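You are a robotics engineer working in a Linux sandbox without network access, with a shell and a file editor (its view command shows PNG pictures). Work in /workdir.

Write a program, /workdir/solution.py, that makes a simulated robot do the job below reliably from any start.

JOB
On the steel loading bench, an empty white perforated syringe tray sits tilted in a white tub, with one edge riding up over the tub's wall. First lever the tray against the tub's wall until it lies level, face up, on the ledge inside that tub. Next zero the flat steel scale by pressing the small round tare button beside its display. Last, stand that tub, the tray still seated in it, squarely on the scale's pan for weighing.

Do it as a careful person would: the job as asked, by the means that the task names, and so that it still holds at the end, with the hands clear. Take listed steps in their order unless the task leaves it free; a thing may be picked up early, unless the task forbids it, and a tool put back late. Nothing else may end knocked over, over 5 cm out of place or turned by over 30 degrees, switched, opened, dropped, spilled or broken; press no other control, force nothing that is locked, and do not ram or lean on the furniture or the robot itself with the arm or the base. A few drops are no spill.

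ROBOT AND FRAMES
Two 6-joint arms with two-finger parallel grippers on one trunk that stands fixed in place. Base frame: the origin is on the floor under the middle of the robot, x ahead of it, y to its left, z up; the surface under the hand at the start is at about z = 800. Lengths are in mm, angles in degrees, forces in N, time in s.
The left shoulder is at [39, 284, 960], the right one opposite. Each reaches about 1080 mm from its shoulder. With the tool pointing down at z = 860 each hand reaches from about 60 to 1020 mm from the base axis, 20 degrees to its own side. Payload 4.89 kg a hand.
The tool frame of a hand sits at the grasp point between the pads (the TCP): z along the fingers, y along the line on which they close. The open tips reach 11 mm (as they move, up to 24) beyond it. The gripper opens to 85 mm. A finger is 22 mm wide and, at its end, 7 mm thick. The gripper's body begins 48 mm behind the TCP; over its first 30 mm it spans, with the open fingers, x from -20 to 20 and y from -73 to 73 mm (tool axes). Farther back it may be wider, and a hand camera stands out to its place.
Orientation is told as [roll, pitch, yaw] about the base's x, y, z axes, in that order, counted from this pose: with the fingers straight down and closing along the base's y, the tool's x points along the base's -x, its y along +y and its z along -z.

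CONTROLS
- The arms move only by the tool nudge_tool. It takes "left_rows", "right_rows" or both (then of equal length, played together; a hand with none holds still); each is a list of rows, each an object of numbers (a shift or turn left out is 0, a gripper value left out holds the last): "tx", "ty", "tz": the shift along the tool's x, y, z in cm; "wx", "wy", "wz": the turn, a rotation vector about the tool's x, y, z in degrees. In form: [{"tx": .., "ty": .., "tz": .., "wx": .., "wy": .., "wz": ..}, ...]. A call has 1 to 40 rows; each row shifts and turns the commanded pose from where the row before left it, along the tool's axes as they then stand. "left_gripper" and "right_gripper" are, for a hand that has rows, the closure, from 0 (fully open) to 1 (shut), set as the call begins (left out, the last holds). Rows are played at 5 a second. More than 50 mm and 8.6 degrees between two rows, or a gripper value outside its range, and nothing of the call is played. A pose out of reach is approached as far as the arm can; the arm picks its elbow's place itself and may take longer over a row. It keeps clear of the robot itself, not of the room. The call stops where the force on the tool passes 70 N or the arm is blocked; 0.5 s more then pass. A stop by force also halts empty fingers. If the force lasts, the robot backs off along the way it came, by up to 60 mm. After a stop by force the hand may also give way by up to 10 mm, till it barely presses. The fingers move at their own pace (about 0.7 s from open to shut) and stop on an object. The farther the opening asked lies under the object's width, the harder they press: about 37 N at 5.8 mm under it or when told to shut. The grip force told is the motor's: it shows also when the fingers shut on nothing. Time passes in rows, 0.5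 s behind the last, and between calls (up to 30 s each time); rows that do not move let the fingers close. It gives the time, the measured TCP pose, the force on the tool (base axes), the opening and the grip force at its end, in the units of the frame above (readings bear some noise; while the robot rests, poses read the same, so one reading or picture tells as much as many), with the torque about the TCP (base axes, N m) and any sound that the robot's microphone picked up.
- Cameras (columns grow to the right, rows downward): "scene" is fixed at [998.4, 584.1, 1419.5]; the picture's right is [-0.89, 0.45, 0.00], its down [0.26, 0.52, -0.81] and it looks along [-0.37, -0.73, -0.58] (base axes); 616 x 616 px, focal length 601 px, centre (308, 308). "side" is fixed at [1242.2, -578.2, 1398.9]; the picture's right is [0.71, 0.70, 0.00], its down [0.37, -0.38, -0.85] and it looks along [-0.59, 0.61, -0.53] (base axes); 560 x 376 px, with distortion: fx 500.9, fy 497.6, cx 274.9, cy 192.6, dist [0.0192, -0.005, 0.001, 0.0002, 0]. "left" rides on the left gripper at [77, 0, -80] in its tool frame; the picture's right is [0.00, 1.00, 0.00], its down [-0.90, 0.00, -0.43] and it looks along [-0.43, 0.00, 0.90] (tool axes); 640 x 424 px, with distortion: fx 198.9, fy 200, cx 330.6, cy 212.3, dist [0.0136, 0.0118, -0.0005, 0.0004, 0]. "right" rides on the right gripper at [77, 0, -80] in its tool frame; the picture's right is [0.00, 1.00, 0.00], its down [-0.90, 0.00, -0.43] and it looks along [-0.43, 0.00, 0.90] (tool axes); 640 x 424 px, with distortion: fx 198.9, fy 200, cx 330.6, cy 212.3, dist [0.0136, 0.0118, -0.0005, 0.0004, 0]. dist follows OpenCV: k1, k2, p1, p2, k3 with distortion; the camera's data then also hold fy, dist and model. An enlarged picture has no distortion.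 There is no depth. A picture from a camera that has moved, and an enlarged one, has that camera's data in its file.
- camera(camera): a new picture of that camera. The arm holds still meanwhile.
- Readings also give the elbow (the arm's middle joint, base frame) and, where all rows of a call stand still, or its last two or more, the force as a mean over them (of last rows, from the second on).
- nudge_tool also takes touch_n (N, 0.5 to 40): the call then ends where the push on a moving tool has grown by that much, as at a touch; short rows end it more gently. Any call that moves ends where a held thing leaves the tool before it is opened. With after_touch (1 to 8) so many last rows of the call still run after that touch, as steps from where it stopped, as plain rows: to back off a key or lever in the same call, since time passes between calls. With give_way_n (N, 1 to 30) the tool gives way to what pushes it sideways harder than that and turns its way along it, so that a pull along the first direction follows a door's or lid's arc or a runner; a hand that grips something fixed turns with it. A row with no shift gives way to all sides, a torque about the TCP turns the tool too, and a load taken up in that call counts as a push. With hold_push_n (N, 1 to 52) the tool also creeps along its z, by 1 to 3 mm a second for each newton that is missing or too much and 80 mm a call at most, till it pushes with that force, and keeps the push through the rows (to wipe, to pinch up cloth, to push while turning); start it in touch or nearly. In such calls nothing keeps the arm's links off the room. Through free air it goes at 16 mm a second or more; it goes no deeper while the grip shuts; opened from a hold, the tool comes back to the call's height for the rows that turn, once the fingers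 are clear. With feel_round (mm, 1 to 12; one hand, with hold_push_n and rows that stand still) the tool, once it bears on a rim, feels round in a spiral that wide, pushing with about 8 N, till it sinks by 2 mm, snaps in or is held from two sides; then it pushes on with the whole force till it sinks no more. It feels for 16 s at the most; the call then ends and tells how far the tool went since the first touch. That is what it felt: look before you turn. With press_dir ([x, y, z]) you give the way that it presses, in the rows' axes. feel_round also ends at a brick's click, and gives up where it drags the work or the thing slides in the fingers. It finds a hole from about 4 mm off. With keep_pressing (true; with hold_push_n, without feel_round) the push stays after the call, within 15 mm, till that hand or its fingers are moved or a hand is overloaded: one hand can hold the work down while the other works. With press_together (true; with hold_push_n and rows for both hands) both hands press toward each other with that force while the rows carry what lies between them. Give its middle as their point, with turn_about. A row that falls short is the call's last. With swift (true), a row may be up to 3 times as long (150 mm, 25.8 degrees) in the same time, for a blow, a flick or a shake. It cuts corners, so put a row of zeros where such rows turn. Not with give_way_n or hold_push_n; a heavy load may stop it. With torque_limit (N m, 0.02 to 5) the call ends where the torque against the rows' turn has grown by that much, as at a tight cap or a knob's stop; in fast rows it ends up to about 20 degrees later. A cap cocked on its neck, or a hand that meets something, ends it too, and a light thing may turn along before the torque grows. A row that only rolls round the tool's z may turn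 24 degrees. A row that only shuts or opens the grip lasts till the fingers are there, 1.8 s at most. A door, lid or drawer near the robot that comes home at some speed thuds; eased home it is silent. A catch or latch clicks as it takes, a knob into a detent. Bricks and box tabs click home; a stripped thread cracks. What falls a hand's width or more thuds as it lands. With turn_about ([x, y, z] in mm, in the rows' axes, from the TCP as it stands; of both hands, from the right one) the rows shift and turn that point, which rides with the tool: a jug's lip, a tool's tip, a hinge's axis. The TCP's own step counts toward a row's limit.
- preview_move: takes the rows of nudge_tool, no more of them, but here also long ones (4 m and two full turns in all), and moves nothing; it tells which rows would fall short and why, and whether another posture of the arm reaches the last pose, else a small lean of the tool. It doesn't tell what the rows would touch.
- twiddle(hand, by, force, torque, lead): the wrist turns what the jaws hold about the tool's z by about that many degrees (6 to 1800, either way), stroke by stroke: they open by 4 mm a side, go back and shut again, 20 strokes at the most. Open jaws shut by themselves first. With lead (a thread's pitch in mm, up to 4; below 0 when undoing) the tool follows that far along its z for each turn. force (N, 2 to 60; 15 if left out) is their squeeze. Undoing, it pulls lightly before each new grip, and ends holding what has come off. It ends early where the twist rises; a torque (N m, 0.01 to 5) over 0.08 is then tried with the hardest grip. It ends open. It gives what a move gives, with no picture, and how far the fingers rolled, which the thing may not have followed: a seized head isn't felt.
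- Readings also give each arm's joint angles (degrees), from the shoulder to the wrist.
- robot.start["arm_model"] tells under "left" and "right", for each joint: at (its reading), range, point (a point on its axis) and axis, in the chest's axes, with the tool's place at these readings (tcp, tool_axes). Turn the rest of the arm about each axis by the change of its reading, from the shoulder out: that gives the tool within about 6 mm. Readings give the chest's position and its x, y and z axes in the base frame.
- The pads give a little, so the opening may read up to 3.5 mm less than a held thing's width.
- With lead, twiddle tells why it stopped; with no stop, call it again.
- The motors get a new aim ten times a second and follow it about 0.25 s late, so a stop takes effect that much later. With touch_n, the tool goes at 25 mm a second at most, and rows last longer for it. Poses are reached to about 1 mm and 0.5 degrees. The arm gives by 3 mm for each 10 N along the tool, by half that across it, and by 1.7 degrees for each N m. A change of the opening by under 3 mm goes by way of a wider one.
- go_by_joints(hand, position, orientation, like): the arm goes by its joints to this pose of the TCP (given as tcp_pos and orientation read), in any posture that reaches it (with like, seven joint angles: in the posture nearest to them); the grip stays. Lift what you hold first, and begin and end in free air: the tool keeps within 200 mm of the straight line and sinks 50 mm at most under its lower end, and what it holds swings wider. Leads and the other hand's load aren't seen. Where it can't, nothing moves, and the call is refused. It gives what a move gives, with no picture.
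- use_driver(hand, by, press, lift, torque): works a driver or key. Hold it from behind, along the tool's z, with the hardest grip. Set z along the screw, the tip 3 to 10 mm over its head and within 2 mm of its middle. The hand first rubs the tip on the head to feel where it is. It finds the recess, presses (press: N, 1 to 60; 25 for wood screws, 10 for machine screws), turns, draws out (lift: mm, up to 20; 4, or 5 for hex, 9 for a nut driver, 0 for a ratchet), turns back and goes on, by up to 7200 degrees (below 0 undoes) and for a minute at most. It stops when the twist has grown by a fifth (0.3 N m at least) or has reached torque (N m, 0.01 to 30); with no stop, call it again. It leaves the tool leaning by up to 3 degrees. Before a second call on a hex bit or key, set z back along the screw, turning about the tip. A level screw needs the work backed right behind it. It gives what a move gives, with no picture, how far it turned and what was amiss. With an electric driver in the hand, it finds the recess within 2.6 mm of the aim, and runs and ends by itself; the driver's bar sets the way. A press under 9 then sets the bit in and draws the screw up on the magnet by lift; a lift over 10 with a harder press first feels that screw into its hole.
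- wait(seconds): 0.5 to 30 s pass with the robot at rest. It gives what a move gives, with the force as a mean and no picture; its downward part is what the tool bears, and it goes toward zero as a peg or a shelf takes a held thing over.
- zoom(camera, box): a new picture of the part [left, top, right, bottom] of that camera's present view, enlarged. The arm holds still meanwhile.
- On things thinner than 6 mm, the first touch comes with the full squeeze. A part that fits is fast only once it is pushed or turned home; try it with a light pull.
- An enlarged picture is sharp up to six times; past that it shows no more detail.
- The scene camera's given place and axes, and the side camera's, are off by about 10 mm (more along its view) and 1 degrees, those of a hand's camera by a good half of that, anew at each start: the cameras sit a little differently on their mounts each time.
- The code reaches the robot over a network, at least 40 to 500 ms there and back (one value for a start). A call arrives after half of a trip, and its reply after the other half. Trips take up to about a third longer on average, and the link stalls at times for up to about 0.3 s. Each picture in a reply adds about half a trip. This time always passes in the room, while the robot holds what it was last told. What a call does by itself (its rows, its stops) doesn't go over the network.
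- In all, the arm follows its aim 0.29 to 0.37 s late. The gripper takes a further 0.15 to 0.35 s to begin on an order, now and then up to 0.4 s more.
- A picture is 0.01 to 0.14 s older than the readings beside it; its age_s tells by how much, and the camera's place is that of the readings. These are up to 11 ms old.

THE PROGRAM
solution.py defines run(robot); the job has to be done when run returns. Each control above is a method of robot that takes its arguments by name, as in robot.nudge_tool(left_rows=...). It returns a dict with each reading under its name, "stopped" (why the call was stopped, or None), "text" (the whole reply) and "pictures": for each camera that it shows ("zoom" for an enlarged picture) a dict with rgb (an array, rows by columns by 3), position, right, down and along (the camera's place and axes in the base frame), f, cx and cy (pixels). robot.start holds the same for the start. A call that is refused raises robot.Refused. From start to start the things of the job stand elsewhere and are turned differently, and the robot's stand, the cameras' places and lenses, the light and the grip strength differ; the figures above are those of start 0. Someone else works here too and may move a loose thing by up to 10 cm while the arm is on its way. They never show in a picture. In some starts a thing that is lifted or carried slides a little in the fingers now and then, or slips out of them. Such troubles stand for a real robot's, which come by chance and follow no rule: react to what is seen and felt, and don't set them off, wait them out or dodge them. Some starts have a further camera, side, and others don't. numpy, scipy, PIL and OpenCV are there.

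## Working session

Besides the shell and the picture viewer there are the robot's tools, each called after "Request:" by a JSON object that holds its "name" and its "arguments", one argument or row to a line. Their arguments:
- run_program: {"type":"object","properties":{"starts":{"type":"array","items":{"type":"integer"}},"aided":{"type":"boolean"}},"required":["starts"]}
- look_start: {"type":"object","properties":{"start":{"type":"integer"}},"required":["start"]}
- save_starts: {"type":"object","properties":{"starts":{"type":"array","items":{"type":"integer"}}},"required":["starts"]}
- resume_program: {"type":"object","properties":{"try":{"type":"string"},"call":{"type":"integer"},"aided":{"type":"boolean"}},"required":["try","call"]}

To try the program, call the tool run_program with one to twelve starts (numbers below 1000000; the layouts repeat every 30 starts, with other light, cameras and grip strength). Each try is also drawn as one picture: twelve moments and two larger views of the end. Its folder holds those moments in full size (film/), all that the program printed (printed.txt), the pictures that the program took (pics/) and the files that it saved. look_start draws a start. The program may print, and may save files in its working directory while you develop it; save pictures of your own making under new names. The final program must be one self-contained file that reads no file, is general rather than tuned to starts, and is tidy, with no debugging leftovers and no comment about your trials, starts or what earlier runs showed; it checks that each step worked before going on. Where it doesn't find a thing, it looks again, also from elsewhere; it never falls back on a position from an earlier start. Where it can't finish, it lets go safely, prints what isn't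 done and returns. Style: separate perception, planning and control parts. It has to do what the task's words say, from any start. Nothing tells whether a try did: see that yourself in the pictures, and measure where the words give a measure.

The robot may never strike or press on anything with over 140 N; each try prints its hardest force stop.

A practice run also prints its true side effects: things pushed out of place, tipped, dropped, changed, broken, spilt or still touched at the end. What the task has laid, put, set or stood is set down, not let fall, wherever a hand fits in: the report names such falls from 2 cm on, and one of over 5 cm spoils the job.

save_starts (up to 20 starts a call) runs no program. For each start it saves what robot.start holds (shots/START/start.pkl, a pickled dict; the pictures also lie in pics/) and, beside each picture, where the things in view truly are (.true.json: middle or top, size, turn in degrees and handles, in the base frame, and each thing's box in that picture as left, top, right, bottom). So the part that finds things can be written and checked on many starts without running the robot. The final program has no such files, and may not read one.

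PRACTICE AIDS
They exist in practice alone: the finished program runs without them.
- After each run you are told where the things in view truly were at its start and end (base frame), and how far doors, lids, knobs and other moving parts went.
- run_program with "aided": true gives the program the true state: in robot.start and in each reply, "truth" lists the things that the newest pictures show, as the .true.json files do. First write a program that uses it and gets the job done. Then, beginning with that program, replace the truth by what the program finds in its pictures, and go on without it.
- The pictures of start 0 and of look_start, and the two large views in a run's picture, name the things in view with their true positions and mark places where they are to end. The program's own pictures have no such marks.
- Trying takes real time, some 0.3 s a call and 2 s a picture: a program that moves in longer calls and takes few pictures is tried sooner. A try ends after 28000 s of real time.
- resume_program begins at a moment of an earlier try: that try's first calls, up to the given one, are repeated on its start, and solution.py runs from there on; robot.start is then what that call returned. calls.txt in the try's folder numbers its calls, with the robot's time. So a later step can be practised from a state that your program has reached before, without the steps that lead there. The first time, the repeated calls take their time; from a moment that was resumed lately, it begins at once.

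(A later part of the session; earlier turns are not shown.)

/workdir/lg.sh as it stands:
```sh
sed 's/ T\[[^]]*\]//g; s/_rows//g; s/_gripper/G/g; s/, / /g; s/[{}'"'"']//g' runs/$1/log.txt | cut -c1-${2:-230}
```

Request:
{"name": "run_program", "arguments": {
  "starts": [12,3,0,2],
  "aided": true
}}

```text
start 12: the program ran to its end; ended at 127 s after 71 calls; force stops 0; side effects: none; picture: runs/013_start12/film.png
truly, at the start (base frame, mm): empty syringe tray middle [500.0, -230.0, 900.0], turned 58.0 degrees; seat of tub A438 top [547.0, -154.0, 866.0], turned 58.0 degrees; tare button middle [844.0, 92.0, 819.0], slid to -0.0 (shut 0.0, open 2.0); empty syringe tub middle [547.0, -154.0, 848.0], turned 58.0 degrees; kitchen scale pan top [988.0, 170.0, 818.0], turned -90.0 degrees; sponge middle [660.0, 200.0, 816.0]; magnifying glass middle [665.0, 395.0, 809.0], turned -85.0 degrees; batch card middle [780.0, 420.0, 800.0], turned -86.0 degrees
truly, at the end (base frame, mm): empty syringe tray middle [988.0, 172.0, 893.0], turned 1.0 degrees; seat of tub A438 top [990.0, 172.0, 884.0], turned 1.0 degrees; tare button middle [844.0, 92.0, 819.0], slid to -0.0 (shut 0.0, open 2.0); empty syringe tub middle [990.0, 172.0, 866.0], turned 1.0 degrees; kitchen scale pan top [988.0, 170.0, 818.0], turned -90.0 degrees; tip cap middle [677.0, -584.0, 808.0], turned -87.0 degrees; sound sample syringe middle [711.0, -582.0, 809.0], turned -87.0 degrees; sound sample syringe middle [711.0, -612.0, 809.0], turned -92.0 degrees; steel sample dish middle [710.0, -630.0, 811.0], turned -90.0 degrees; sound sample syringe middle [711.0, -647.0, 809.0], turned -88.0 degrees; magnifying glass middle [665.0, 395.0, 809.0], turned -85.0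 degrees; cracked sample syringe middle [711.0, -677.0, 809.0], turned -94.0 degrees
truly, parts that move: tare button slides from 0 (shut) to 2 (open) mm: -0 at the start, -0 to -0 on the way, -0 at the end; spray bottle trigger turns from 0 (shut) to 20 (open) degrees: -0 at the start, -0 to -0 on the way, -0 at the end

start 3: the program ran to its end; ended at 130 s after 71 calls; force stops 0; side effects: none; picture: runs/013_start3/film.png
truly, at the start (base frame, mm): empty syringe tray middle [608.0, -177.0, 900.0], turned -144.0 degrees; seat of tub A438 top [536.0, -229.0, 866.0], turned -144.0 degrees; tare button middle [829.0, 142.0, 819.0], slid to -0.0 (shut 0.0, open 2.0); empty syringe tub middle [536.0, -229.0, 848.0], turned -144.0 degrees; kitchen scale pan top [973.0, 220.0, 818.0], turned -90.0 degrees; sponge middle [645.0, 250.0, 816.0]; magnifying glass middle [650.0, 445.0, 809.0], turned -85.0 degrees; tip cap middle [677.0, -584.0, 808.0], turned -87.0 degrees
truly, at the end (base frame, mm): empty syringe tray middle [973.0, 221.0, 893.0], turned -180.0 degrees; seat of tub A438 top [970.0, 221.0, 884.0], turned 180.0 degrees; tare button middle [829.0, 142.0, 819.0], slid to -0.0 (shut 0.0, open 2.0); empty syringe tub middle [970.0, 221.0, 866.0], turned 180.0 degrees; kitchen scale pan top [973.0, 220.0, 818.0], turned -90.0 degrees; tip cap middle [677.0, -611.0, 808.0], turned -92.0 degrees; magnifying glass middle [650.0, 445.0, 809.0], turned -85.0 degrees; sound sample syringe middle [711.0, -582.0, 809.0], turned -87.0 degrees; sound sample syringe middle [711.0, -612.0, 809.0], turned -92.0 degrees; steel sample dish middle [710.0, -630.0, 811.0], turned -90.0 degrees; sound sample syringe middle [711.0, -647.0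, 809.0], turned -88.0 degrees
truly, parts that move: tare button slides from 0 (shut) to 2 (open) mm: -0 at the start, -0 to -0 on the way, -0 at the end

start 0: the program ran to its end; ended at 143 s after 71 calls; force stops 0; side effects: none; picture: runs/013_start0/film.png
truly, at the start (base frame, mm): empty syringe tray middle [691.0, -113.0, 900.0], turned -116.0 degrees; seat of tub A438 top [653.0, -193.0, 866.0], turned -116.0 degrees; tare button middle [794.0, 38.0, 819.0], slid to -0.0 (shut 0.0, open 2.0); empty syringe tub middle [653.0, -193.0, 848.0], turned -116.0 degrees; kitchen scale pan top [938.0, 116.0, 818.0], turned -90.0 degrees; sponge middle [610.0, 146.0, 816.0]; magnifying glass middle [615.0, 341.0, 809.0], turned -85.0 degrees; batch card middle [730.0, 366.0, 800.0], turned -86.0 degrees
truly, at the end (base frame, mm): empty syringe tray middle [939.0, 115.0, 893.0], turned -180.0 degrees; seat of tub A438 top [937.0, 115.0, 884.0], turned -180.0 degrees; tare button middle [794.0, 38.0, 819.0], slid to -0.0 (shut 0.0, open 2.0); empty syringe tub middle [937.0, 115.0, 866.0], turned -180.0 degrees; kitchen scale pan top [938.0, 116.0, 818.0], turned -90.0 degrees; tip cap middle [627.0, -698.0, 808.0], turned -88.0 degrees; sound sample syringe middle [661.0, -632.0, 809.0], turned -87.0 degrees; tip cap middle [627.0, -725.0, 808.0], turned -94.0 degrees; sound sample syringe middle [661.0, -662.0, 809.0], turned -92.0 degrees; steel sample dish middle [660.0, -680.0, 811.0], turned -90.0 degrees; wiping cloth middle [678.0, 618.0, 801.0], its own corners [[575.0, 718.0, 803.0], [576.0, 521.0, 801.0], [774.0, 521.0, 801.0], [773.0, 718.0, 802.0]], 100% lying open; cracked sample syringe middle [661.0, -727.0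, 809.0], turned -94.0 degrees; magnifying glass middle [615.0, 341.0, 809.0], turned -85.0 degrees
truly, parts that move: tare button slides from 0 (shut) to 2 (open) mm: -0 at the start, -0 to -0 on the way, -0 at the end; spray bottle trigger turns from 0 (shut) to 20 (open) degrees: -0 at the start, -0 to -0 on the way, -0 at the end

start 2: the program ran to its end; ended at 126 s after 70 calls; force stops 0; side effects: none; picture: runs/013_start2/film.png
truly, at the start (base frame, mm): empty syringe tray middle [462.0, -168.0, 900.0], turned -32.0 degrees; seat of tub A438 top [537.0, -215.0, 866.0], turned -32.0 degrees; tare button middle [718.0, 92.0, 819.0], slid to -0.0 (shut 0.0, open 2.0); empty syringe tub middle [537.0, -215.0, 848.0], turned -32.0 degrees; kitchen scale pan top [862.0, 170.0, 818.0], turned -90.0 degrees; sponge middle [534.0, 200.0, 816.0]; magnifying glass middle [539.0, 395.0, 809.0], turned -85.0 degrees; bench scale middle [844.0, 170.0, 809.0], turned -90.0 degrees; marker cap middle [822.0, -137.0, 808.0], turned 8.0 degrees; sound sample syringe middle [611.0, -632.0, 809.0], turned -87.0 degrees; tip cap middle [577.0, -634.0, 808.0], turned -87.0 degrees; felt marker middle [815.0, -84.0, 808.0], turned 8.0 degrees; batch card middle [654.0, 420.0, 800.0], turned -86.0 degrees; reject pot lid middle [940.0, -120.0, 916.0], turned -90.0 degrees
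truly, at the end (base frame, mm): empty syringe tray middle [861.0, 172.0, 893.0], turned 0.0 degrees; seat of tub A438 top [863.0, 172.0, 884.0], turned 0.0 degrees; tare button middle [718.0, 92.0, 819.0], slid to -0.0 (shut 0.0, open 2.0); empty syringe tub middle [863.0, 172.0, 866.0], turned 0.0 degrees; kitchen scale pan top [862.0, 170.0, 818.0], turned -90.0 degrees; tip cap middle [577.0, -634.0, 808.0], turned -87.0 degrees; tip cap middle [577.0, -661.0, 808.0], turned -92.0 degrees; sound sample syringe middle [611.0, -632.0, 809.0], turned -87.0 degrees; tip cap middle [577.0, -698.0, 808.0], turned -88.0 degrees; sound sample syringe middle [611.0, -662.0, 809.0], turned -92.0 degrees; tip cap middle [577.0, -725.0, 808.0], turned -94.0 degrees; steel sample dish middle [610.0, -680.0, 811.0], turned -90.0 degrees; magnifying glass middle [539.0, 395.0, 809.0], turned -85.0 degrees; wiping cloth middle [628.0, 618.0, 801.0], its own corners [[525.0, 718.0, 803.0], [526.0, 521.0, 801.0], [724.0, 521.0, 801.0], [723.0, 718.0, 802.0]], 100% lying open; sound sample syringe middle [611.0, -697.0, 809.0], turned -88.0 degrees; cracked sample syringe middle [611.0, -727.0, 809.0], turned -94.0 degrees
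truly, parts that move: tare button slides from 0 (shut) to 2 (open) mm: -0 at the start, -0 to -0 on the way, -0 at the end
```

```bash
cd /workdir; sh lg.sh 013_start12 250 | sed -n '/tare_scale/,$p' | grep -v -e zoom -e spot_scale
```

```text
  > tare_scale  = None
35 nudge 65.6 left: 16 | [418.3 559.7 1133.3] [-0.2 -0.1 -0.1] F[-0.2 -0.5 0.8] g85.2/0.0  
36 nudge 68.7 right: 11 rightG: 0.0 | [495.1 -182.5 1070.2] [-0.1 -23.7 28.7] F[0.4 -0.5 0.6] g85.3/0.0  
  > sight_tray right = S(right,154,[546.1 -153.0 883.8 y-121.7 t0.1])
  > plan_carry  = ([546.1 -153.0 798.8 y58.3 t0.0] left:[0.0 115.3 100.4 y180.0 t166.0] right:[-45.0 -115.3 100.5 y180.0 t145.0])
38 nudge 72.0 right: 11 | [420.1 -562.2 1129.6] [0.2 -0.3 0.3] F[0.5 -0.3 -0.2] g85.3/0.1  
39 nudge 76.3 left: 18 right: 18 leftG: 0.62 rightG: 0.62 | [442.2 -97.7 950.9] [0.1 -14.1 58.1] F[-0.4 0.4 -0.5] g32.1/0.1 | [610.2 -272.3 947.5] [-0.2 -35.3 58.4] F[-0.7 -0.1 0.0] g32.2/0.1  
  > sight_tray left = S(left,140,[545.7 -153.0 884.6 y58.2 t0.2])
41 nudge 79.3 left: 10 right: 10 touch_n: 5.0 | [447.5 -92.7 913.9] [0.1 -14.1 58.1] F[0.0 -1.0 0.2] g32.1/0.0 | [620.2 -253.1 914.2] [-0.2 -35.3 58.4] F[0.1 0.1 0.4] g32.2/0.1  
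42 nudge 81.4 left: 5 right: 5 leftG: 0.8 rightG: 0.8 | [447.6 -92.7 913.9] [0.1 -14.1 58.1] F[0.3 -0.3 0.0] g17.2/0.0 | [620.2 -253.1 914.2] [-0.2 -35.3 58.4] F[0.2 0.2 0.1] g16.7/0.1  
43 nudge 84.0 left: 9 right: 9 touch_n: 5.0 | [448.7 -92.3 899.2] [0.1 -14.1 58.1] F[-0.3 -0.2 0.1] g17.2/0.1 | [622.0 -252.1 900.3] [-0.2 -35.3 58.4] F[-0.2 -0.5 -0.6] g16.7/0.0  
44 nudge 86.1 left: 5 right: 5 leftG: 1.0 rightG: 1.0 | [449.0 -92.8 899.2] [-0.3 -14.1 58.3] F[3.4 -3.0 -0.6] g11.7/28.4 | [620.9 -251.6 900.0] [0.2 -35.3 58.3] F[-2.3 2.5 1.8] g12.0/28.8  
   TRUE tray [546.0 -154.0 875.0] 58.0 0
   TRUE  tub [547.0 -152.0 848.0] 58.0 0
45 nudge 88.2 left: 7 right: 7 | [449.2 -92.2 944.8] [-0.2 -14.1 58.1] F[2.8 -3.0 -1.4] g11.7/28.5 | [620.4 -251.6 944.9] [0.6 -35.2 57.9] F[-3.2 3.1 -1.3] g12.0/29.0  
   TRUE tray [546.0 -153.0 921.0] 58.0 0
   TRUE  tub [547.0 -152.0 894.0] 58.0 0
   TRUE tray [546.0 -154.0 921.0] 58.0 0
  > sight_tray left = S(left,101,[544.6 -153.1 930.3 y58.1 t0.0])
  > sight_tray right = S(right,92,[545.2 -153.1 929.7 y58.2 t0.2])
  > sight_tray scene = S(scene,155,[545.3 -152.8 929.3 y58.2 t0.2])
49 nudge 94.0 left: 21 right: 21 | [728.3 285.2 945.8] [-0.2 -13.9 0.2] F[-2.4 -1.9 -1.6] g11.7/29.0 | [684.0 55.3 945.1] [0.5 -35.1 0.0] F[2.0 1.6 -1.9] g12.0/28.7  
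   TRUE tray [727.0 171.0 917.0] 0.0 1
   TRUE  tub [729.0 171.0 890.0] 0.0 1
  > sight_tray left = S(left,107,[726.6 171.5 926.2 y0.2 t0.7])
  > sight_tray right = S(right,108,[726.8 171.6 925.5 y-179.7 t0.9])
  > sight_tray scene = S(scene,145,[726.9 172.6 924.9 y-179.7 t0.7])
  > glance_at_scale (left) = None
  > glance_at_scale (right) = None
  > glance_at_scale (scene) = [987.5 171.7 817.1 y-0.0 t0.0]
  > glance_at_scale (side) = [988.5 171.5 817.1 y-0.4 t0.0]
57 nudge 99.7 left: 15 right: 15 | [986.8 286.7 945.5] [-0.2 -14.0 0.9] F[2.1 -1.4 0.4] g11.7/28.5 | [945.7 56.4 947.5] [0.2 -35.0 0.7] F[-1.5 0.7 -2.3] g12.0/29.5  
   TRUE tray [988.0 173.0 916.0] 1.0 1
   TRUE  tub [989.0 173.0 889.0] 1.0 1
  > sight_tray left = S(left,107,[987.0 173.0 925.4 y1.2 t0.8])
  > sight_tray right = S(right,114,[987.5 173.2 924.6 y1.3 t1.0])
  > sight_tray scene = S(scene,138,[987.9 174.6 924.2 y-178.7 t0.8])
61 nudge 102.9 left: 8 right: 8 touch_n: 4.0 | [986.7 287.1 925.4] [-0.2 -14.0 0.7] F[-0.6 -4.3 0.1] g11.7/28.9 | [944.6 56.7 927.4] [0.5 -35.0 0.5] F[-0.2 4.2 -0.8] g12.0/28.8  
   TRUE tray [987.0 173.0 896.0] 1.0 1
   TRUE  tub [989.0 173.0 869.0] 1.0 1
62 nudge 104.7 left: 26 right: 26 touch_n: 4.0 | [987.7 287.1 923.4] [-0.2 -14.4 0.5] F[0.6 -0.4 -0.9] g11.7/29.0 | [944.1 56.7 926.2] [0.4 -35.4 0.3] F[-0.4 0.6 0.9] g12.0/28.8 STOP row 6 (right hand): touch 
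   TRUE tray [988.0 173.0 894.0] 1.0 0
   TRUE  tub [990.0 173.0 867.0] 1.0 0
63 nudge 106.8 left: 5 right: 5 leftG: 0.8 rightG: 0.8 | [987.2 287.2 923.5] [0.0 -13.7 0.5] F[0.2 -0.1 -0.3] g16.9/0.0 | [944.7 55.9 926.1] [0.2 -34.9 0.4] F[0.2 0.1 0.2] g16.6/0.0  
   TRUE tray [988.0 172.0 893.0] 1.0 0
   TRUE  tub [990.0 172.0 866.0] 1.0 0
64 nudge 108.3 left: 4 right: 4 | [987.2 287.6 937.0] [0.0 -13.7 0.5] F[-0.4 -0.3 -0.3] g16.9/0.1 | [943.7 56.5 941.6] [0.2 -34.9 0.4] F[0.5 0.1 -1.0] g16.6/0.1  
65 nudge 110.5 left: 5 right: 5 leftG: 0.62 rightG: 0.62 | [986.2 287.3 937.0] [0.0 -13.7 0.5] F[0.2 0.0 -0.3] g32.3/0.1 | [943.7 56.5 941.6] [0.2 -34.9 0.4] F[0.0 0.1 0.1] g31.4/0.1  
66 nudge 112.2 left: 5 right: 5 | [977.8 287.2 976.7] [0.0 -13.7 0.5] F[-0.3 0.0 0.3] g32.3/0.0 | [922.0 55.7 973.6] [0.2 -34.9 0.4] F[-0.5 0.4 0.3] g31.4/0.0  
67 nudge 113.3 left: 2 right: 2 | [962.9 290.5 1021.0] [0.0 -14.0 0.5] F[-0.5 0.0 -0.2] g32.3/0.1 | [921.0 56.2 1019.8] [0.2 -34.9 0.4] F[-0.4 -0.2 0.5] g31.4/0.1  
68 nudge 118.0 left: 20 right: 20 | [420.1 560.0 1130.9] [0.0 0.1 0.0] F[-0.3 -0.2 0.0] g32.3/0.0 | [423.2 -561.6 1128.2] [0.1 -0.3 -0.1] F[-1.4 0.7 -0.2] g31.4/0.1  
  > carry_once  = None
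69 nudge 122.2 left: 17 leftG: 0.0 | [932.1 187.8 1095.9] [-0.1 -23.4 -15.0] F[0.2 -0.2 1.3] g84.6/0.0  
  > sight_tray left = S(left,160,[987.3 173.0 902.2 y0.9 t0.1])
  > tub_is_on_pan  = True
  > weigh_tub  = None
71 nudge 126.6 left: 17 | [419.4 559.4 1129.2] [-0.1 0.0 0.0] F[0.0 -1.0 0.4] g84.6/0.1  
cpu 8.268704418
```

View /workdir/runs/013_start12/film.png

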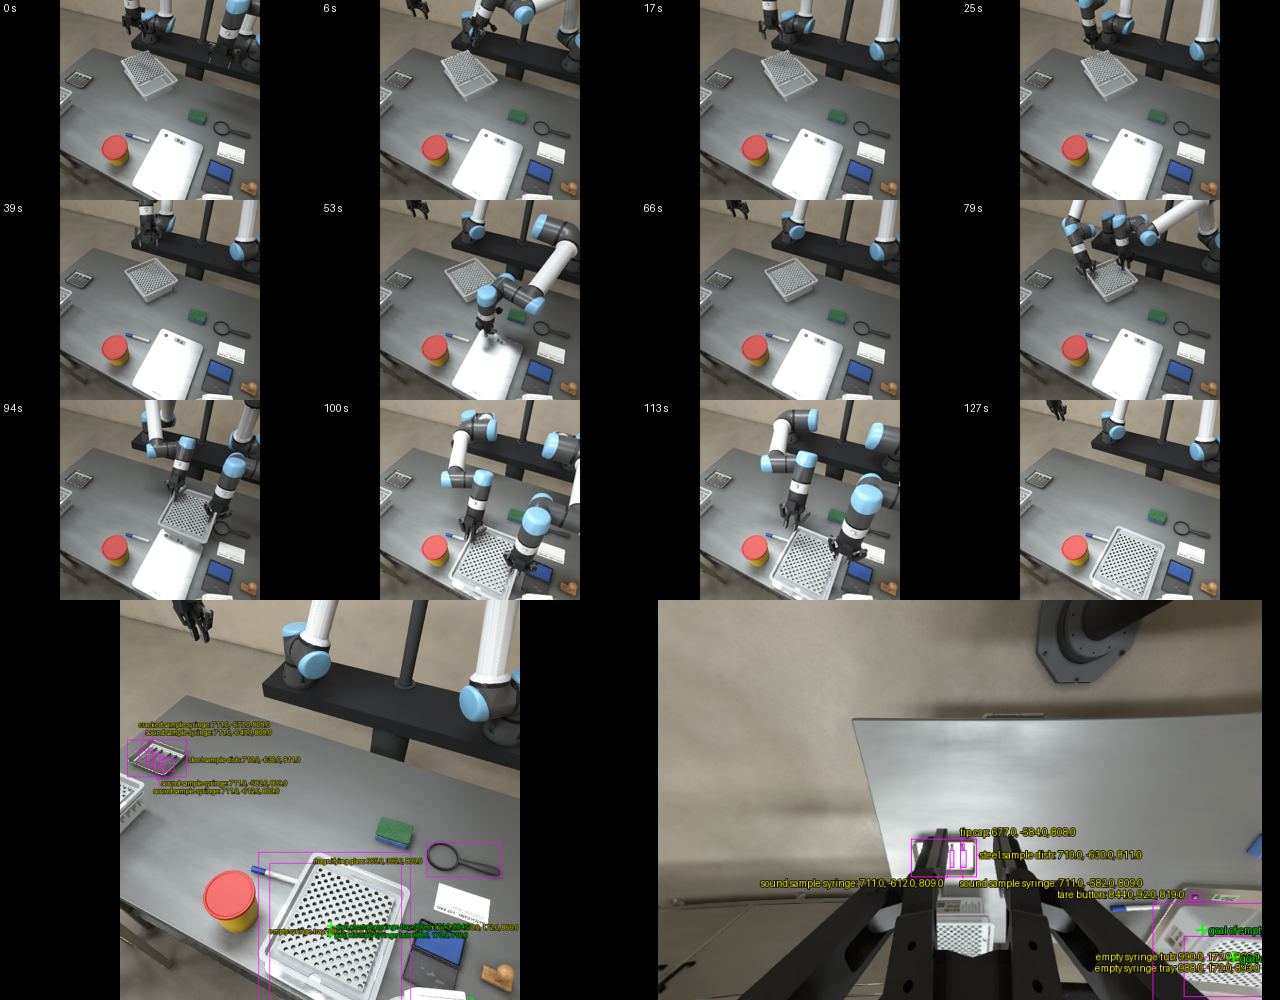

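```bash
cd /workdir && cat > summ.py <<'E'
import sys,glob,re
for d in sorted(glob.glob('runs/%s_*'%sys.argv[1]),key=lambda d:int(d.split('start')[1])):
    L=open(d+'/log.txt').read().split('\n'); out=[]; n=0
    for l in L:
        m=re.match(r'(\d+) ',l)
        if m: n=int(m.group(1))
        if 'TRUE  tub' in l: out.append('%d:'%n+','.join(str(int(float(x))) for x in re.findall(r'-?[\d.]+',l)))
        if 'TRUE  pan' in l and n>2: out.append('%d:PAN'%n+l[12:])
        if 'OTHER' in l: out.append('%d:'%n+l.strip())
        if 'STOP' in l: out.append('%d:STOP'%n+l.split('STOP')[1][:70].rstrip())
        if 'heard' in l: out.append('%d:'%n+re.search(r"'heard': '([^']*)'",l).group(1))
        if re.match(r'  > \w+_once',l): out.append(l.split()[1][:5].upper())
    print(d[5:],' | '.join(out),open(d+'/printed.txt').read()[-300:])
E
python3 summ.py 013
```

```text
013_start0 1:653,-193,848,-116,0 | LEVER | 30:click | PRESS | 42:655,-194,848,-115,0 | 44:656,-194,849,-115,0 | 45:655,-194,894,-116,0 | 49:676,116,892,-180,0 | 57:935,117,890,-180,0 | 59:935,117,891,-180,0 | 61:936,116,872,-180,0 | 62:STOP row 12 (left hand): touch | 62:936,117,866,180,0 | 63:937,115,866,-180,0 | CARRY 
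013_start2 1:537,-215,848,-32,0 | LEVER | 30:click | PRESS | 44:536,-216,848,-32,0 | 45:537,-215,892,-32,0 | 49:604,172,884,0,1 | 50:604,173,884,0,1 | 51:604,172,884,0,1 | 57:864,171,881,0,2 | 61:STOP row 6 (left hand): touch | 61:863,171,870,0,2 | 62:863,172,866,0,0 | CARRY 
013_start3 1:536,-229,848,-144,0 | LEVER | 30:click | PRESS | 44:535,-228,849,-144,0 | 45:534,-228,893,-144,0 | 46:535,-228,893,-144,0 | 49:710,220,893,-180,0 | 57:969,220,892,-180,1 | 58:969,220,893,-180,1 | 61:970,221,873,-180,1 | 62:STOP row 13 (left hand): touch | 62:970,221,866,-180,0 | 63:970,221,866,180,0 | CARRY 
013_start12 1:547,-154,848,58,0 | 19:548,-152,848,58,0 | LEVER | 30:click | PRESS | 44:547,-152,848,58,0 | 45:547,-152,894,58,0 | 49:729,171,890,0,1 | 57:989,173,889,1,1 | 61:989,173,869,1,1 | 62:STOP row 6 (right hand): touch | 62:990,173,867,1,0 | 63:990,172,866,1,0 | CARRY 
```

Request:
{"name": "run_program", "arguments": {
  "starts": [4,5,6,7,8,9,10,11],
  "aided": true
}}

```text
start 4: the program ran to its end; ended at 127 s after 71 calls; force stops 0; side effects: none; picture: runs/014_start4/film.png
truly, at the start (base frame, mm): empty syringe tray middle [562.0, -132.0, 900.0], turned -30.0 degrees; seat of tub A438 top [639.0, -176.0, 866.0], turned -30.0 degrees; tare button middle [793.0, 92.0, 819.0], slid to -0.0 (shut 0.0, open 2.0); empty syringe tub middle [639.0, -176.0, 848.0], turned -30.0 degrees; kitchen scale pan top [937.0, 170.0, 818.0], turned -90.0 degrees; sponge middle [609.0, 200.0, 816.0]; magnifying glass middle [614.0, 395.0, 809.0], turned -85.0 degrees; batch card middle [729.0, 420.0, 800.0], turned -86.0 degrees; bench scale middle [919.0, 170.0, 809.0], turned -90.0 degrees; ink pad middle [884.0, 390.0, 808.0], turned -90.0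 degrees
truly, at the end (base frame, mm): empty syringe tray middle [937.0, 167.0, 893.0], turned 0.0 degrees; seat of tub A438 top [939.0, 170.0, 884.0], turned 0.0 degrees; tare button middle [793.0, 92.0, 819.0], slid to -0.0 (shut 0.0, open 2.0); empty syringe tub middle [939.0, 170.0, 866.0], turned 0.0 degrees; kitchen scale pan top [937.0, 170.0, 818.0], turned -90.0 degrees; magnifying glass middle [614.0, 395.0, 809.0], turned -85.0 degrees; tip cap middle [678.0, -724.0, 808.0], turned -94.0 degrees
truly, parts that move: tare button slides from 0 (shut) to 2 (open) mm: -0 at the start, -0 to -0 on the way, -0 at the end; spray bottle trigger turns from 0 (shut) to 20 (open) degrees: -0 at the start, -0 to -0 on the way, -0 at the end

start 5: the program ran to its end; ended at 132 s after 69 calls; force stops 0; side effects: none; picture: runs/014_start5/film.png
truly, at the start (base frame, mm): empty syringe tray middle [491.0, -235.0, 900.0], turned 54.0 degrees; seat of tub A438 top [544.0, -163.0, 866.0], turned 54.0 degrees; tare button middle [794.0, -8.0, 819.0], slid to -0.0 (shut 0.0, open 2.0); empty syringe tub middle [544.0, -163.0, 848.0], turned 54.0 degrees; kitchen scale pan top [938.0, 70.0, 818.0], turned -90.0 degrees; sponge middle [610.0, 100.0, 816.0]; magnifying glass middle [615.0, 295.0, 809.0], turned -85.0 degrees; marker cap middle [872.0, -187.0, 808.0], turned 8.0 degrees; felt marker middle [865.0, -134.0, 808.0], turned 8.0 degrees
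truly, at the end (base frame, mm): empty syringe tray middle [938.0, 70.0, 893.0], turned 0.0 degrees; seat of tub A438 top [940.0, 71.0, 884.0], turned 0.0 degrees; tare button middle [794.0, -8.0, 819.0], slid to -0.0 (shut 0.0, open 2.0); empty syringe tub middle [940.0, 71.0, 866.0], turned 0.0 degrees; kitchen scale pan top [938.0, 70.0, 818.0], turned -90.0 degrees; tip cap middle [627.0, -684.0, 808.0], turned -87.0 degrees; tip cap middle [627.0, -711.0, 808.0], turned -92.0 degrees; wiping cloth middle [678.0, 568.0, 801.0], its own corners [[575.0, 668.0, 803.0], [576.0, 471.0, 801.0], [774.0, 471.0, 801.0], [773.0, 668.0, 802.0]], 100% lying open; sound sample syringe middle [661.0, -682.0, 809.0], turned -87.0 degrees; tip cap middle [627.0, -748.0, 808.0], turned -88.0 degrees; sound sample syringe middle [661.0, -712.0, 809.0], turned -92.0 degrees; steel sample dish middle [660.0, -730.0, 811.0], turned -90.0 degrees; tip cap middle [627.0, -775.0, 808.0], turned -94.0 degrees
truly, parts that move: tare button slides from 0 (shut) to 2 (open) mm: -0 at the start, -0 to -0 on the way, -0 at the end; spray bottle trigger turns from 0 (shut) to 20 (open) degrees: -0 at the start, -0 to -0 on the way, -0 at the end

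start 6: the program ran to its end; ended at 128 s after 69 calls; force stops 0; side effects: none; picture: runs/014_start6/film.png
truly, at the start (base frame, mm): empty syringe tray middle [609.0, -350.0, 900.0], turned 3.0 degrees; seat of tub A438 top [698.0, -346.0, 866.0], turned 3.0 degrees; tare button middle [844.0, -8.0, 819.0], slid to -0.0 (shut 0.0, open 2.0); empty syringe tub middle [698.0, -346.0, 848.0], turned 3.0 degrees; kitchen scale pan top [988.0, 70.0, 818.0], turned -90.0 degrees; sponge middle [660.0, 100.0, 816.0]
truly, at the end (base frame, mm): empty syringe tray middle [989.0, 71.0, 893.0], turned 0.0 degrees; seat of tub A438 top [991.0, 70.0, 884.0], turned 0.0 degrees; tare button middle [844.0, -8.0, 819.0], slid to -0.0 (shut 0.0, open 2.0); empty syringe tub middle [991.0, 70.0, 866.0], turned 0.0 degrees; kitchen scale pan top [988.0, 70.0, 818.0], turned -90.0 degrees; tip cap middle [677.0, -684.0, 808.0], turned -87.0 degrees; tip cap middle [677.0, -711.0, 808.0], turned -92.0 degrees; wiping cloth middle [728.0, 568.0, 801.0], its own corners [[625.0, 668.0, 803.0], [626.0, 471.0, 801.0], [824.0, 471.0, 801.0], [823.0, 668.0, 802.0]], 100% lying open
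truly, parts that move: tare button slides from 0 (shut) to 2 (open) mm: -0 at the start, -0 to -0 on the way, -0 at the end; spray bottle trigger turns from 0 (shut) to 20 (open) degrees: -0 at the start, -0 to -0 on the way, -0 at the end

start 7: the program ran to its end; ended at 141 s after 71 calls; force stops 0; side effects: none; picture: runs/014_start7/film.png
truly, at the start (base frame, mm): empty syringe tray middle [497.0, -225.0, 900.0], turned -91.0 degrees; seat of tub A438 top [495.0, -314.0, 866.0], turned -91.0 degrees; tare button middle [755.0, 42.0, 819.0], slid to -0.0 (shut 0.0, open 2.0); empty syringe tub middle [495.0, -314.0, 848.0], turned -91.0 degrees; kitchen scale pan top [899.0, 120.0, 818.0], turned -90.0 degrees; sponge middle [571.0, 150.0, 816.0]; tip cap middle [627.0, -683.0, 808.0], turned -87.0 degrees; sound sample syringe middle [661.0, -682.0, 809.0], turned -87.0 degrees; magnifying glass middle [576.0, 345.0, 809.0], turned -85.0 degrees; tip cap middle [627.0, -711.0, 808.0], turned -92.0 degrees; sound sample syringe middle [661.0, -712.0, 809.0], turned -92.0 degrees; steel sample dish middle [660.0, -730.0, 811.0], turned -90.0 degrees; tip cap middle [627.0, -748.0, 808.0], turned -88.0 degrees; sound sample syringe middle [661.0, -747.0, 809.0], turned -88.0 degrees; tip cap middle [628.0, -774.0, 808.0], turned -94.0 degrees; cracked sample syringe middle [661.0, -777.0, 809.0], turned -94.0 degrees
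truly, at the end (base frame, mm): empty syringe tray middle [899.0, 121.0, 893.0], turned 0.0 degrees; seat of tub A438 top [902.0, 120.0, 884.0], turned 0.0 degrees; tare button middle [755.0, 42.0, 819.0], slid to -0.0 (shut 0.0, open 2.0); empty syringe tub middle [902.0, 120.0, 866.0], turned 0.0 degrees; kitchen scale pan top [899.0, 120.0, 818.0], turned -90.0 degrees; tip cap middle [627.0, -683.0, 808.0], turned -87.0 degrees; tip cap middle [627.0, -711.0, 808.0], turned -92.0 degrees; wiping cloth middle [678.0, 568.0, 801.0], its own corners [[575.0, 668.0, 803.0], [576.0, 471.0, 801.0], [774.0, 471.0, 801.0], [773.0, 669.0, 802.0]], 100% lying open; sound sample syringe middle [661.0, -682.0, 809.0], turned -87.0 degrees; tip cap middle [627.0, -748.0, 808.0], turned -88.0 degrees; magnifying glass middle [576.0, 345.0, 809.0], turned -85.0 degrees; sound sample syringe middle [661.0, -712.0, 809.0], turned -92.0 degrees; steel sample dish middle [660.0, -730.0, 811.0], turned -90.0 degrees; tip cap middle [628.0, -774.0, 808.0], turned -94.0 degrees; sound sample syringe middle [661.0, -747.0, 809.0], turned -88.0 degrees
truly, parts that move: tare button slides from 0 (shut) to 2 (open) mm: -0 at the start, -0 to -0 on the way, -0 at the end; spray bottle trigger turns from 0 (shut) to 20 (open) degrees: -0 at the start, -0 to -0 on the way, -0 at the end

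start 8: the program ran to its end; ended at 148 s after 71 calls; force stops 0; side effects: none; picture: runs/014_start8/film.png
truly, at the start (base frame, mm): empty syringe tray middle [425.0, -396.0, 900.0], turned 88.0 degrees; seat of tub A438 top [428.0, -307.0, 866.0], turned 88.0 degrees; tare button middle [749.0, 42.0, 819.0], slid to -0.0 (shut 0.0, open 2.0); empty syringe tub middle [428.0, -307.0, 848.0], turned 88.0 degrees; kitchen scale pan top [893.0, 120.0, 818.0], turned -90.0 degrees; sponge middle [565.0, 150.0, 816.0]; magnifying glass middle [570.0, 345.0, 809.0], turned -85.0 degrees; tip cap middle [627.0, -684.0, 808.0], turned -87.0 degrees; sound sample syringe middle [661.0, -682.0, 809.0], turned -87.0 degrees; tip cap middle [627.0, -711.0, 808.0], turned -92.0 degrees; sound sample syringe middle [661.0, -712.0, 809.0], turned -92.0 degrees; steel sample dish middle [660.0, -730.0, 811.0], turned -90.0 degrees; tip cap middle [627.0, -748.0, 808.0], turned -88.0 degrees; sound sample syringe middle [661.0, -747.0, 809.0], turned -88.0 degrees; bench scale middle [875.0, 120.0, 809.0], turned -90.0 degrees; tip cap middle [627.0, -775.0, 808.0], turned -94.0 degrees
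truly, at the end (base frame, mm): empty syringe tray middle [893.0, 118.0, 893.0], turned 180.0 degrees; seat of tub A438 top [891.0, 118.0, 884.0], turned 180.0 degrees; tare button middle [749.0, 42.0, 819.0], slid to -0.0 (shut 0.0, open 2.0); empty syringe tub middle [891.0, 118.0, 866.0], turned 180.0 degrees; kitchen scale pan top [893.0, 120.0, 818.0], turned -90.0 degrees; tip cap middle [627.0, -684.0, 808.0], turned -87.0 degrees; tip cap middle [627.0, -711.0, 808.0], turned -92.0 degrees; wiping cloth middle [678.0, 568.0, 801.0], its own corners [[575.0, 668.0, 803.0], [576.0, 471.0, 801.0], [774.0, 471.0, 801.0], [773.0, 668.0, 802.0]], 100% lying open; sound sample syringe middle [661.0, -682.0, 809.0], turned -87.0 degrees; tip cap middle [627.0, -748.0, 808.0], turned -88.0 degrees; magnifying glass middle [570.0, 345.0, 809.0], turned -85.0 degrees; sound sample syringe middle [661.0, -712.0, 809.0], turned -92.0 degrees; steel sample dish middle [660.0, -730.0, 811.0], turned -90.0 degrees; tip cap middle [627.0, -775.0, 808.0], turned -94.0 degrees; sound sample syringe middle [661.0, -747.0, 809.0], turned -88.0 degrees
truly, parts that move: tare button slides from 0 (shut) to 2 (open) mm: -0 at the start, -0 to -0 on the way, -0 at the end; right bench drawer slides from 0 (shut) to 340 (open) mm: 0 at the start, 0 to 0 on the way, 0 at the end

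start 9: the program ran to its end; ended at 134 s after 71 calls; force stops 0; side effects: none; picture: runs/014_start9/film.png
truly, at the start (base frame, mm): empty syringe tray middle [604.0, -144.0, 900.0], turned 159.0 degrees; seat of tub A438 top [521.0, -113.0, 866.0], turned 159.0 degrees; tare button middle [747.0, 92.0, 819.0], slid to -0.0 (shut 0.0, open 2.0); empty syringe tub middle [521.0, -113.0, 848.0], turned 159.0 degrees; kitchen scale pan top [891.0, 170.0, 818.0], turned -90.0 degrees; sponge middle [563.0, 200.0, 816.0]; magnifying glass middle [568.0, 395.0, 809.0], turned -85.0 degrees; batch card middle [683.0, 420.0, 800.0], turned -86.0 degrees; ink pad middle [838.0, 390.0, 808.0], turned -90.0 degrees; bench scale middle [873.0, 170.0, 809.0], turned -90.0 degrees; spray bottle trigger middle [971.0, 405.0, 1025.0], turned to -0.0 degrees (shut 0.0, open 20.0); spray bottle middle [983.0, 370.0, 935.0], turned -70.0 degrees; rubber stamp middle [823.0, 520.0, 839.0], turned -90.0 degrees
truly, at the end (base frame, mm): empty syringe tray middle [891.0, 171.0, 893.0], turned 180.0 degrees; seat of tub A438 top [890.0, 171.0, 884.0], turned 180.0 degrees; tare button middle [747.0, 92.0, 819.0], slid to -0.0 (shut 0.0, open 2.0); empty syringe tub middle [890.0, 171.0, 866.0], turned 180.0 degrees; kitchen scale pan top [891.0, 170.0, 818.0], turned -90.0 degrees; tip cap middle [627.0, -661.0, 808.0], turned -92.0 degrees; magnifying glass middle [568.0, 395.0, 809.0], turned -85.0 degrees; tip cap middle [627.0, -698.0, 808.0], turned -88.0 degrees; sound sample syringe middle [661.0, -632.0, 809.0], turned -87.0 degrees; tip cap middle [627.0, -725.0, 808.0], turned -94.0 degrees; sound sample syringe middle [661.0, -662.0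, 809.0], turned -92.0 degrees; wiping cloth middle [678.0, 618.0, 801.0], its own corners [[575.0, 718.0, 803.0], [576.0, 521.0, 801.0], [774.0, 521.0, 801.0], [773.0, 718.0, 802.0]], 100% lying open; steel sample dish middle [660.0, -680.0, 811.0], turned -90.0 degrees; sound sample syringe middle [661.0, -697.0, 809.0], turned -88.0 degrees; cracked sample syringe middle [661.0, -727.0, 809.0], turned -94.0 degrees; batch card middle [683.0, 420.0, 800.0], turned -86.0 degrees
truly, parts that move: tare button slides from 0 (shut) to 2 (open) mm: -0 at the start, -0 to -0 on the way, -0 at the end; spray bottle trigger turns from 0 (shut) to 20 (open) degrees: -0 at the start, -0 to -0 on the way, -0 at the end

start 10: the program ran to its end; ended at 140 s after 71 calls; force stops 0; side effects: none; picture: runs/014_start10/film.png
truly, at the start (base frame, mm): empty syringe tray middle [368.0, -134.0, 900.0], turned 1.0 degrees; seat of tub A438 top [457.0, -132.0, 866.0], turned 1.0 degrees; tare button middle [693.0, 142.0, 819.0], slid to -0.0 (shut 0.0, open 2.0); empty syringe tub middle [457.0, -132.0, 848.0], turned 1.0 degrees; kitchen scale pan top [837.0, 220.0, 818.0], turned -90.0 degrees; sponge middle [509.0, 250.0, 816.0]; bench scale middle [819.0, 220.0, 809.0], turned -90.0 degrees; ink pad middle [784.0, 440.0, 808.0], turned -90.0 degrees; magnifying glass middle [514.0, 445.0, 809.0], turned -85.0 degrees; batch card middle [629.0, 470.0, 800.0], turned -86.0 degrees; spray bottle middle [929.0, 420.0, 935.0], turned -70.0 degrees; rubber stamp middle [769.0, 570.0, 839.0], turned -90.0 degrees; marker cap middle [822.0, -87.0, 808.0], turned 8.0 degrees; felt marker middle [815.0, -34.0, 808.0], turned 8.0 degrees; cap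 middle [899.0, 600.0, 929.0], turned -90.0 degrees
truly, at the end (base frame, mm): empty syringe tray middle [839.0, 218.0, 893.0], turned 0.0 degrees; seat of tub A438 top [841.0, 219.0, 884.0], turned 0.0 degrees; tare button middle [693.0, 142.0, 819.0], slid to -0.0 (shut 0.0, open 2.0); empty syringe tub middle [841.0, 219.0, 866.0], turned 0.0 degrees; kitchen scale pan top [837.0, 220.0, 818.0], turned -90.0 degrees; tip cap middle [577.0, -583.0, 808.0], turned -87.0 degrees; tip cap middle [577.0, -611.0, 808.0], turned -92.0 degrees; magnifying glass middle [514.0, 445.0, 809.0], turned -85.0 degrees; tip cap middle [577.0, -648.0, 808.0], turned -88.0 degrees; tip cap middle [578.0, -674.0, 808.0], turned -94.0 degrees; sound sample syringe middle [611.0, -582.0, 809.0], turned -87.0 degrees; sound sample syringe middle [611.0, -612.0, 809.0], turned -92.0 degrees; steel sample dish middle [610.0, -630.0, 811.0], turned -90.0 degrees; sound sample syringe middle [611.0, -647.0, 809.0], turned -88.0 degrees; cracked sample syringe middle [611.0, -677.0, 809.0], turned -94.0 degrees; batch card middle [629.0, 470.0, 800.0], turned -86.0 degrees
truly, parts that move: tare button slides from 0 (shut) to 2 (open) mm: -0 at the start, -0 to -0 on the way, -0 at the end

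start 11: the program ran to its end; ended at 137 s after 71 calls; force stops 0; side effects: none; picture: runs/014_start11/film.png
truly, at the start (base frame, mm): empty syringe tray middle [487.0, -57.0, 900.0], turned -1.0 degrees; seat of tub A438 top [576.0, -59.0, 866.0], turned -1.0 degrees; tare button middle [844.0, 86.0, 819.0], slid to -0.0 (shut 0.0, open 2.0); empty syringe tub middle [576.0, -59.0, 848.0], turned -1.0 degrees; kitchen scale pan top [988.0, 164.0, 818.0], turned -90.0 degrees; sponge middle [660.0, 194.0, 816.0]; magnifying glass middle [665.0, 389.0, 809.0], turned -85.0 degrees
truly, at the end (base frame, mm): empty syringe tray middle [989.0, 165.0, 893.0], turned 0.0 degrees; seat of tub A438 top [991.0, 165.0, 884.0], turned 0.0 degrees; tare button middle [844.0, 86.0, 819.0], slid to -0.0 (shut 0.0, open 2.0); empty syringe tub middle [991.0, 165.0, 866.0], turned 0.0 degrees; kitchen scale pan top [988.0, 164.0, 818.0], turned -90.0 degrees; tip cap middle [677.0, -583.0, 808.0], turned -87.0 degrees; tip cap middle [677.0, -611.0, 808.0], turned -92.0 degrees; tip cap middle [677.0, -648.0, 808.0], turned -88.0 degrees; tip cap middle [678.0, -674.0, 808.0], turned -94.0 degrees; sound sample syringe middle [711.0, -582.0, 809.0], turned -87.0 degrees; sound sample syringe middle [711.0, -612.0, 809.0], turned -92.0 degrees; steel sample dish middle [710.0, -630.0, 811.0], turned -90.0 degrees; sound sample syringe middle [711.0, -647.0, 809.0], turned -88.0 degrees
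truly, parts that move: tare button slides from 0 (shut) to 2 (open) mm: -0 at the start, -0 to -0 on the way, -0 at the end; spray bottle trigger turns from 0 (shut) to 20 (open) degrees: -0 at the start, -0 to -0 on the way, -0 at the end
```

```bash
cd /workdir && python3 summ.py 014
```

```text
014_start4 1:639,-176,848,-30,0 | 19:641,-177,848,-30,0 | LEVER | 30:click | PRESS | 45:642,-177,893,-30,1 | 49:679,170,893,0,1 | 51:678,170,893,0,1 | 57:938,172,893,0,0 | 60:939,172,893,0,0 | 61:939,172,873,0,0 | 62:STOP row 12 (right hand): touch | 62:939,172,867,0,0 | 63:939,170,866,0,0 | CARRY 
014_start5 1:544,-163,848,54,0 | LEVER | 29:click | PRESS | 40:543,-162,848,54,0 | 42:542,-162,848,54,0 | 43:542,-162,893,54,0 | 47:681,72,893,0,0 | 55:942,70,893,0,0 | 57:942,71,893,0,0 | 59:940,71,873,0,0 | 60:STOP row 13 (left hand): touch | 60:940,71,866,0,0 | CARRY 
014_start6 1:698,-346,848,3,0 | LEVER | 29:click | PRESS | 42:698,-347,849,3,0 | 43:698,-347,894,3,0 | 47:731,69,894,1,0 | 48:731,69,894,0,0 | 53:731,69,893,0,0 | 54:731,69,894,0,0 | 55:991,71,894,1,1 | 56:992,71,894,1,1 | 57:991,71,894,1,1 | 59:992,70,875,0,0 | 60:STOP row 13 (right hand): touch | 60:991,70,867,0,0 | 61:991,70,866,0,0 | CARRY 
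014_start7 1:495,-314,848,-91,0 | LEVER | 30:click | PRESS | 45:495,-314,894,-91,0 | 49:642,120,894,0,1 | 51:643,120,894,0,0 | 52:643,120,894,0,1 | 53:643,120,894,0,0 | 54:643,120,894,0,1 | 57:901,120,893,0,0 | 58:902,120,894,0,0 | 61:902,121,874,0,0 | 62:STOP row 12 (left hand): touch | 62:901,121,866,0,0 | 63:902,120,866,0,0 | CARRY 
014_start8 1:428,-307,848,88,0 | LEVER | 31:click | PRESS | 44:430,-307,848,88,0 | 45:429,-306,894,88,0 | 49:631,118,894,180,0 | 57:892,119,894,180,0 | 59:892,119,895,180,0 | 60:892,119,894,180,0 | 61:891,119,875,-180,0 | 62:STOP row 14 (left hand): touch | 62:891,118,867,180,0 | 63:891,118,866,180,0 | CARRY 
014_start9 1:521,-113,848,159,0 | 19:520,-113,848,159,0 | LEVER | 30:click | PRESS | 44:520,-113,848,160,0 | 45:520,-112,894,159,0 | 49:630,172,890,-180,1 | 50:630,171,890,-180,1 | 57:890,172,889,-180,1 | 58:891,172,889,-180,1 | 59:891,172,890,-180,1 | 61:891,172,870,-180,1 | 62:STOP row 5 (right hand): touch | 62:890,172,868,-180,1 | 63:890,171,866,180,0 | CARRY 
014_start10 1:457,-132,848,1,0 | LEVER | 30:click | PRESS | 45:457,-133,893,1,0 | 46:457,-132,893,1,0 | 47:457,-133,893,1,0 | 49:581,219,894,0,0 | 54:581,219,894,0,1 | 57:841,220,894,0,1 | 61:841,220,874,0,1 | 62:STOP row 12 (left hand): touch | 62:841,220,867,0,0 | 63:841,219,866,0,0 | CARRY 
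014_start11 1:576,-59,848,-1,0 | LEVER | 30:click | PRESS | 45:576,-59,894,-1,0 | 49:731,164,893,0,0 | 57:991,166,892,0,1 | 61:991,165,872,0,0 | 62:STOP row 12 (right hand): touch | 62:992,165,867,0,0 | 63:991,165,866,0,0 | CARRY 
```

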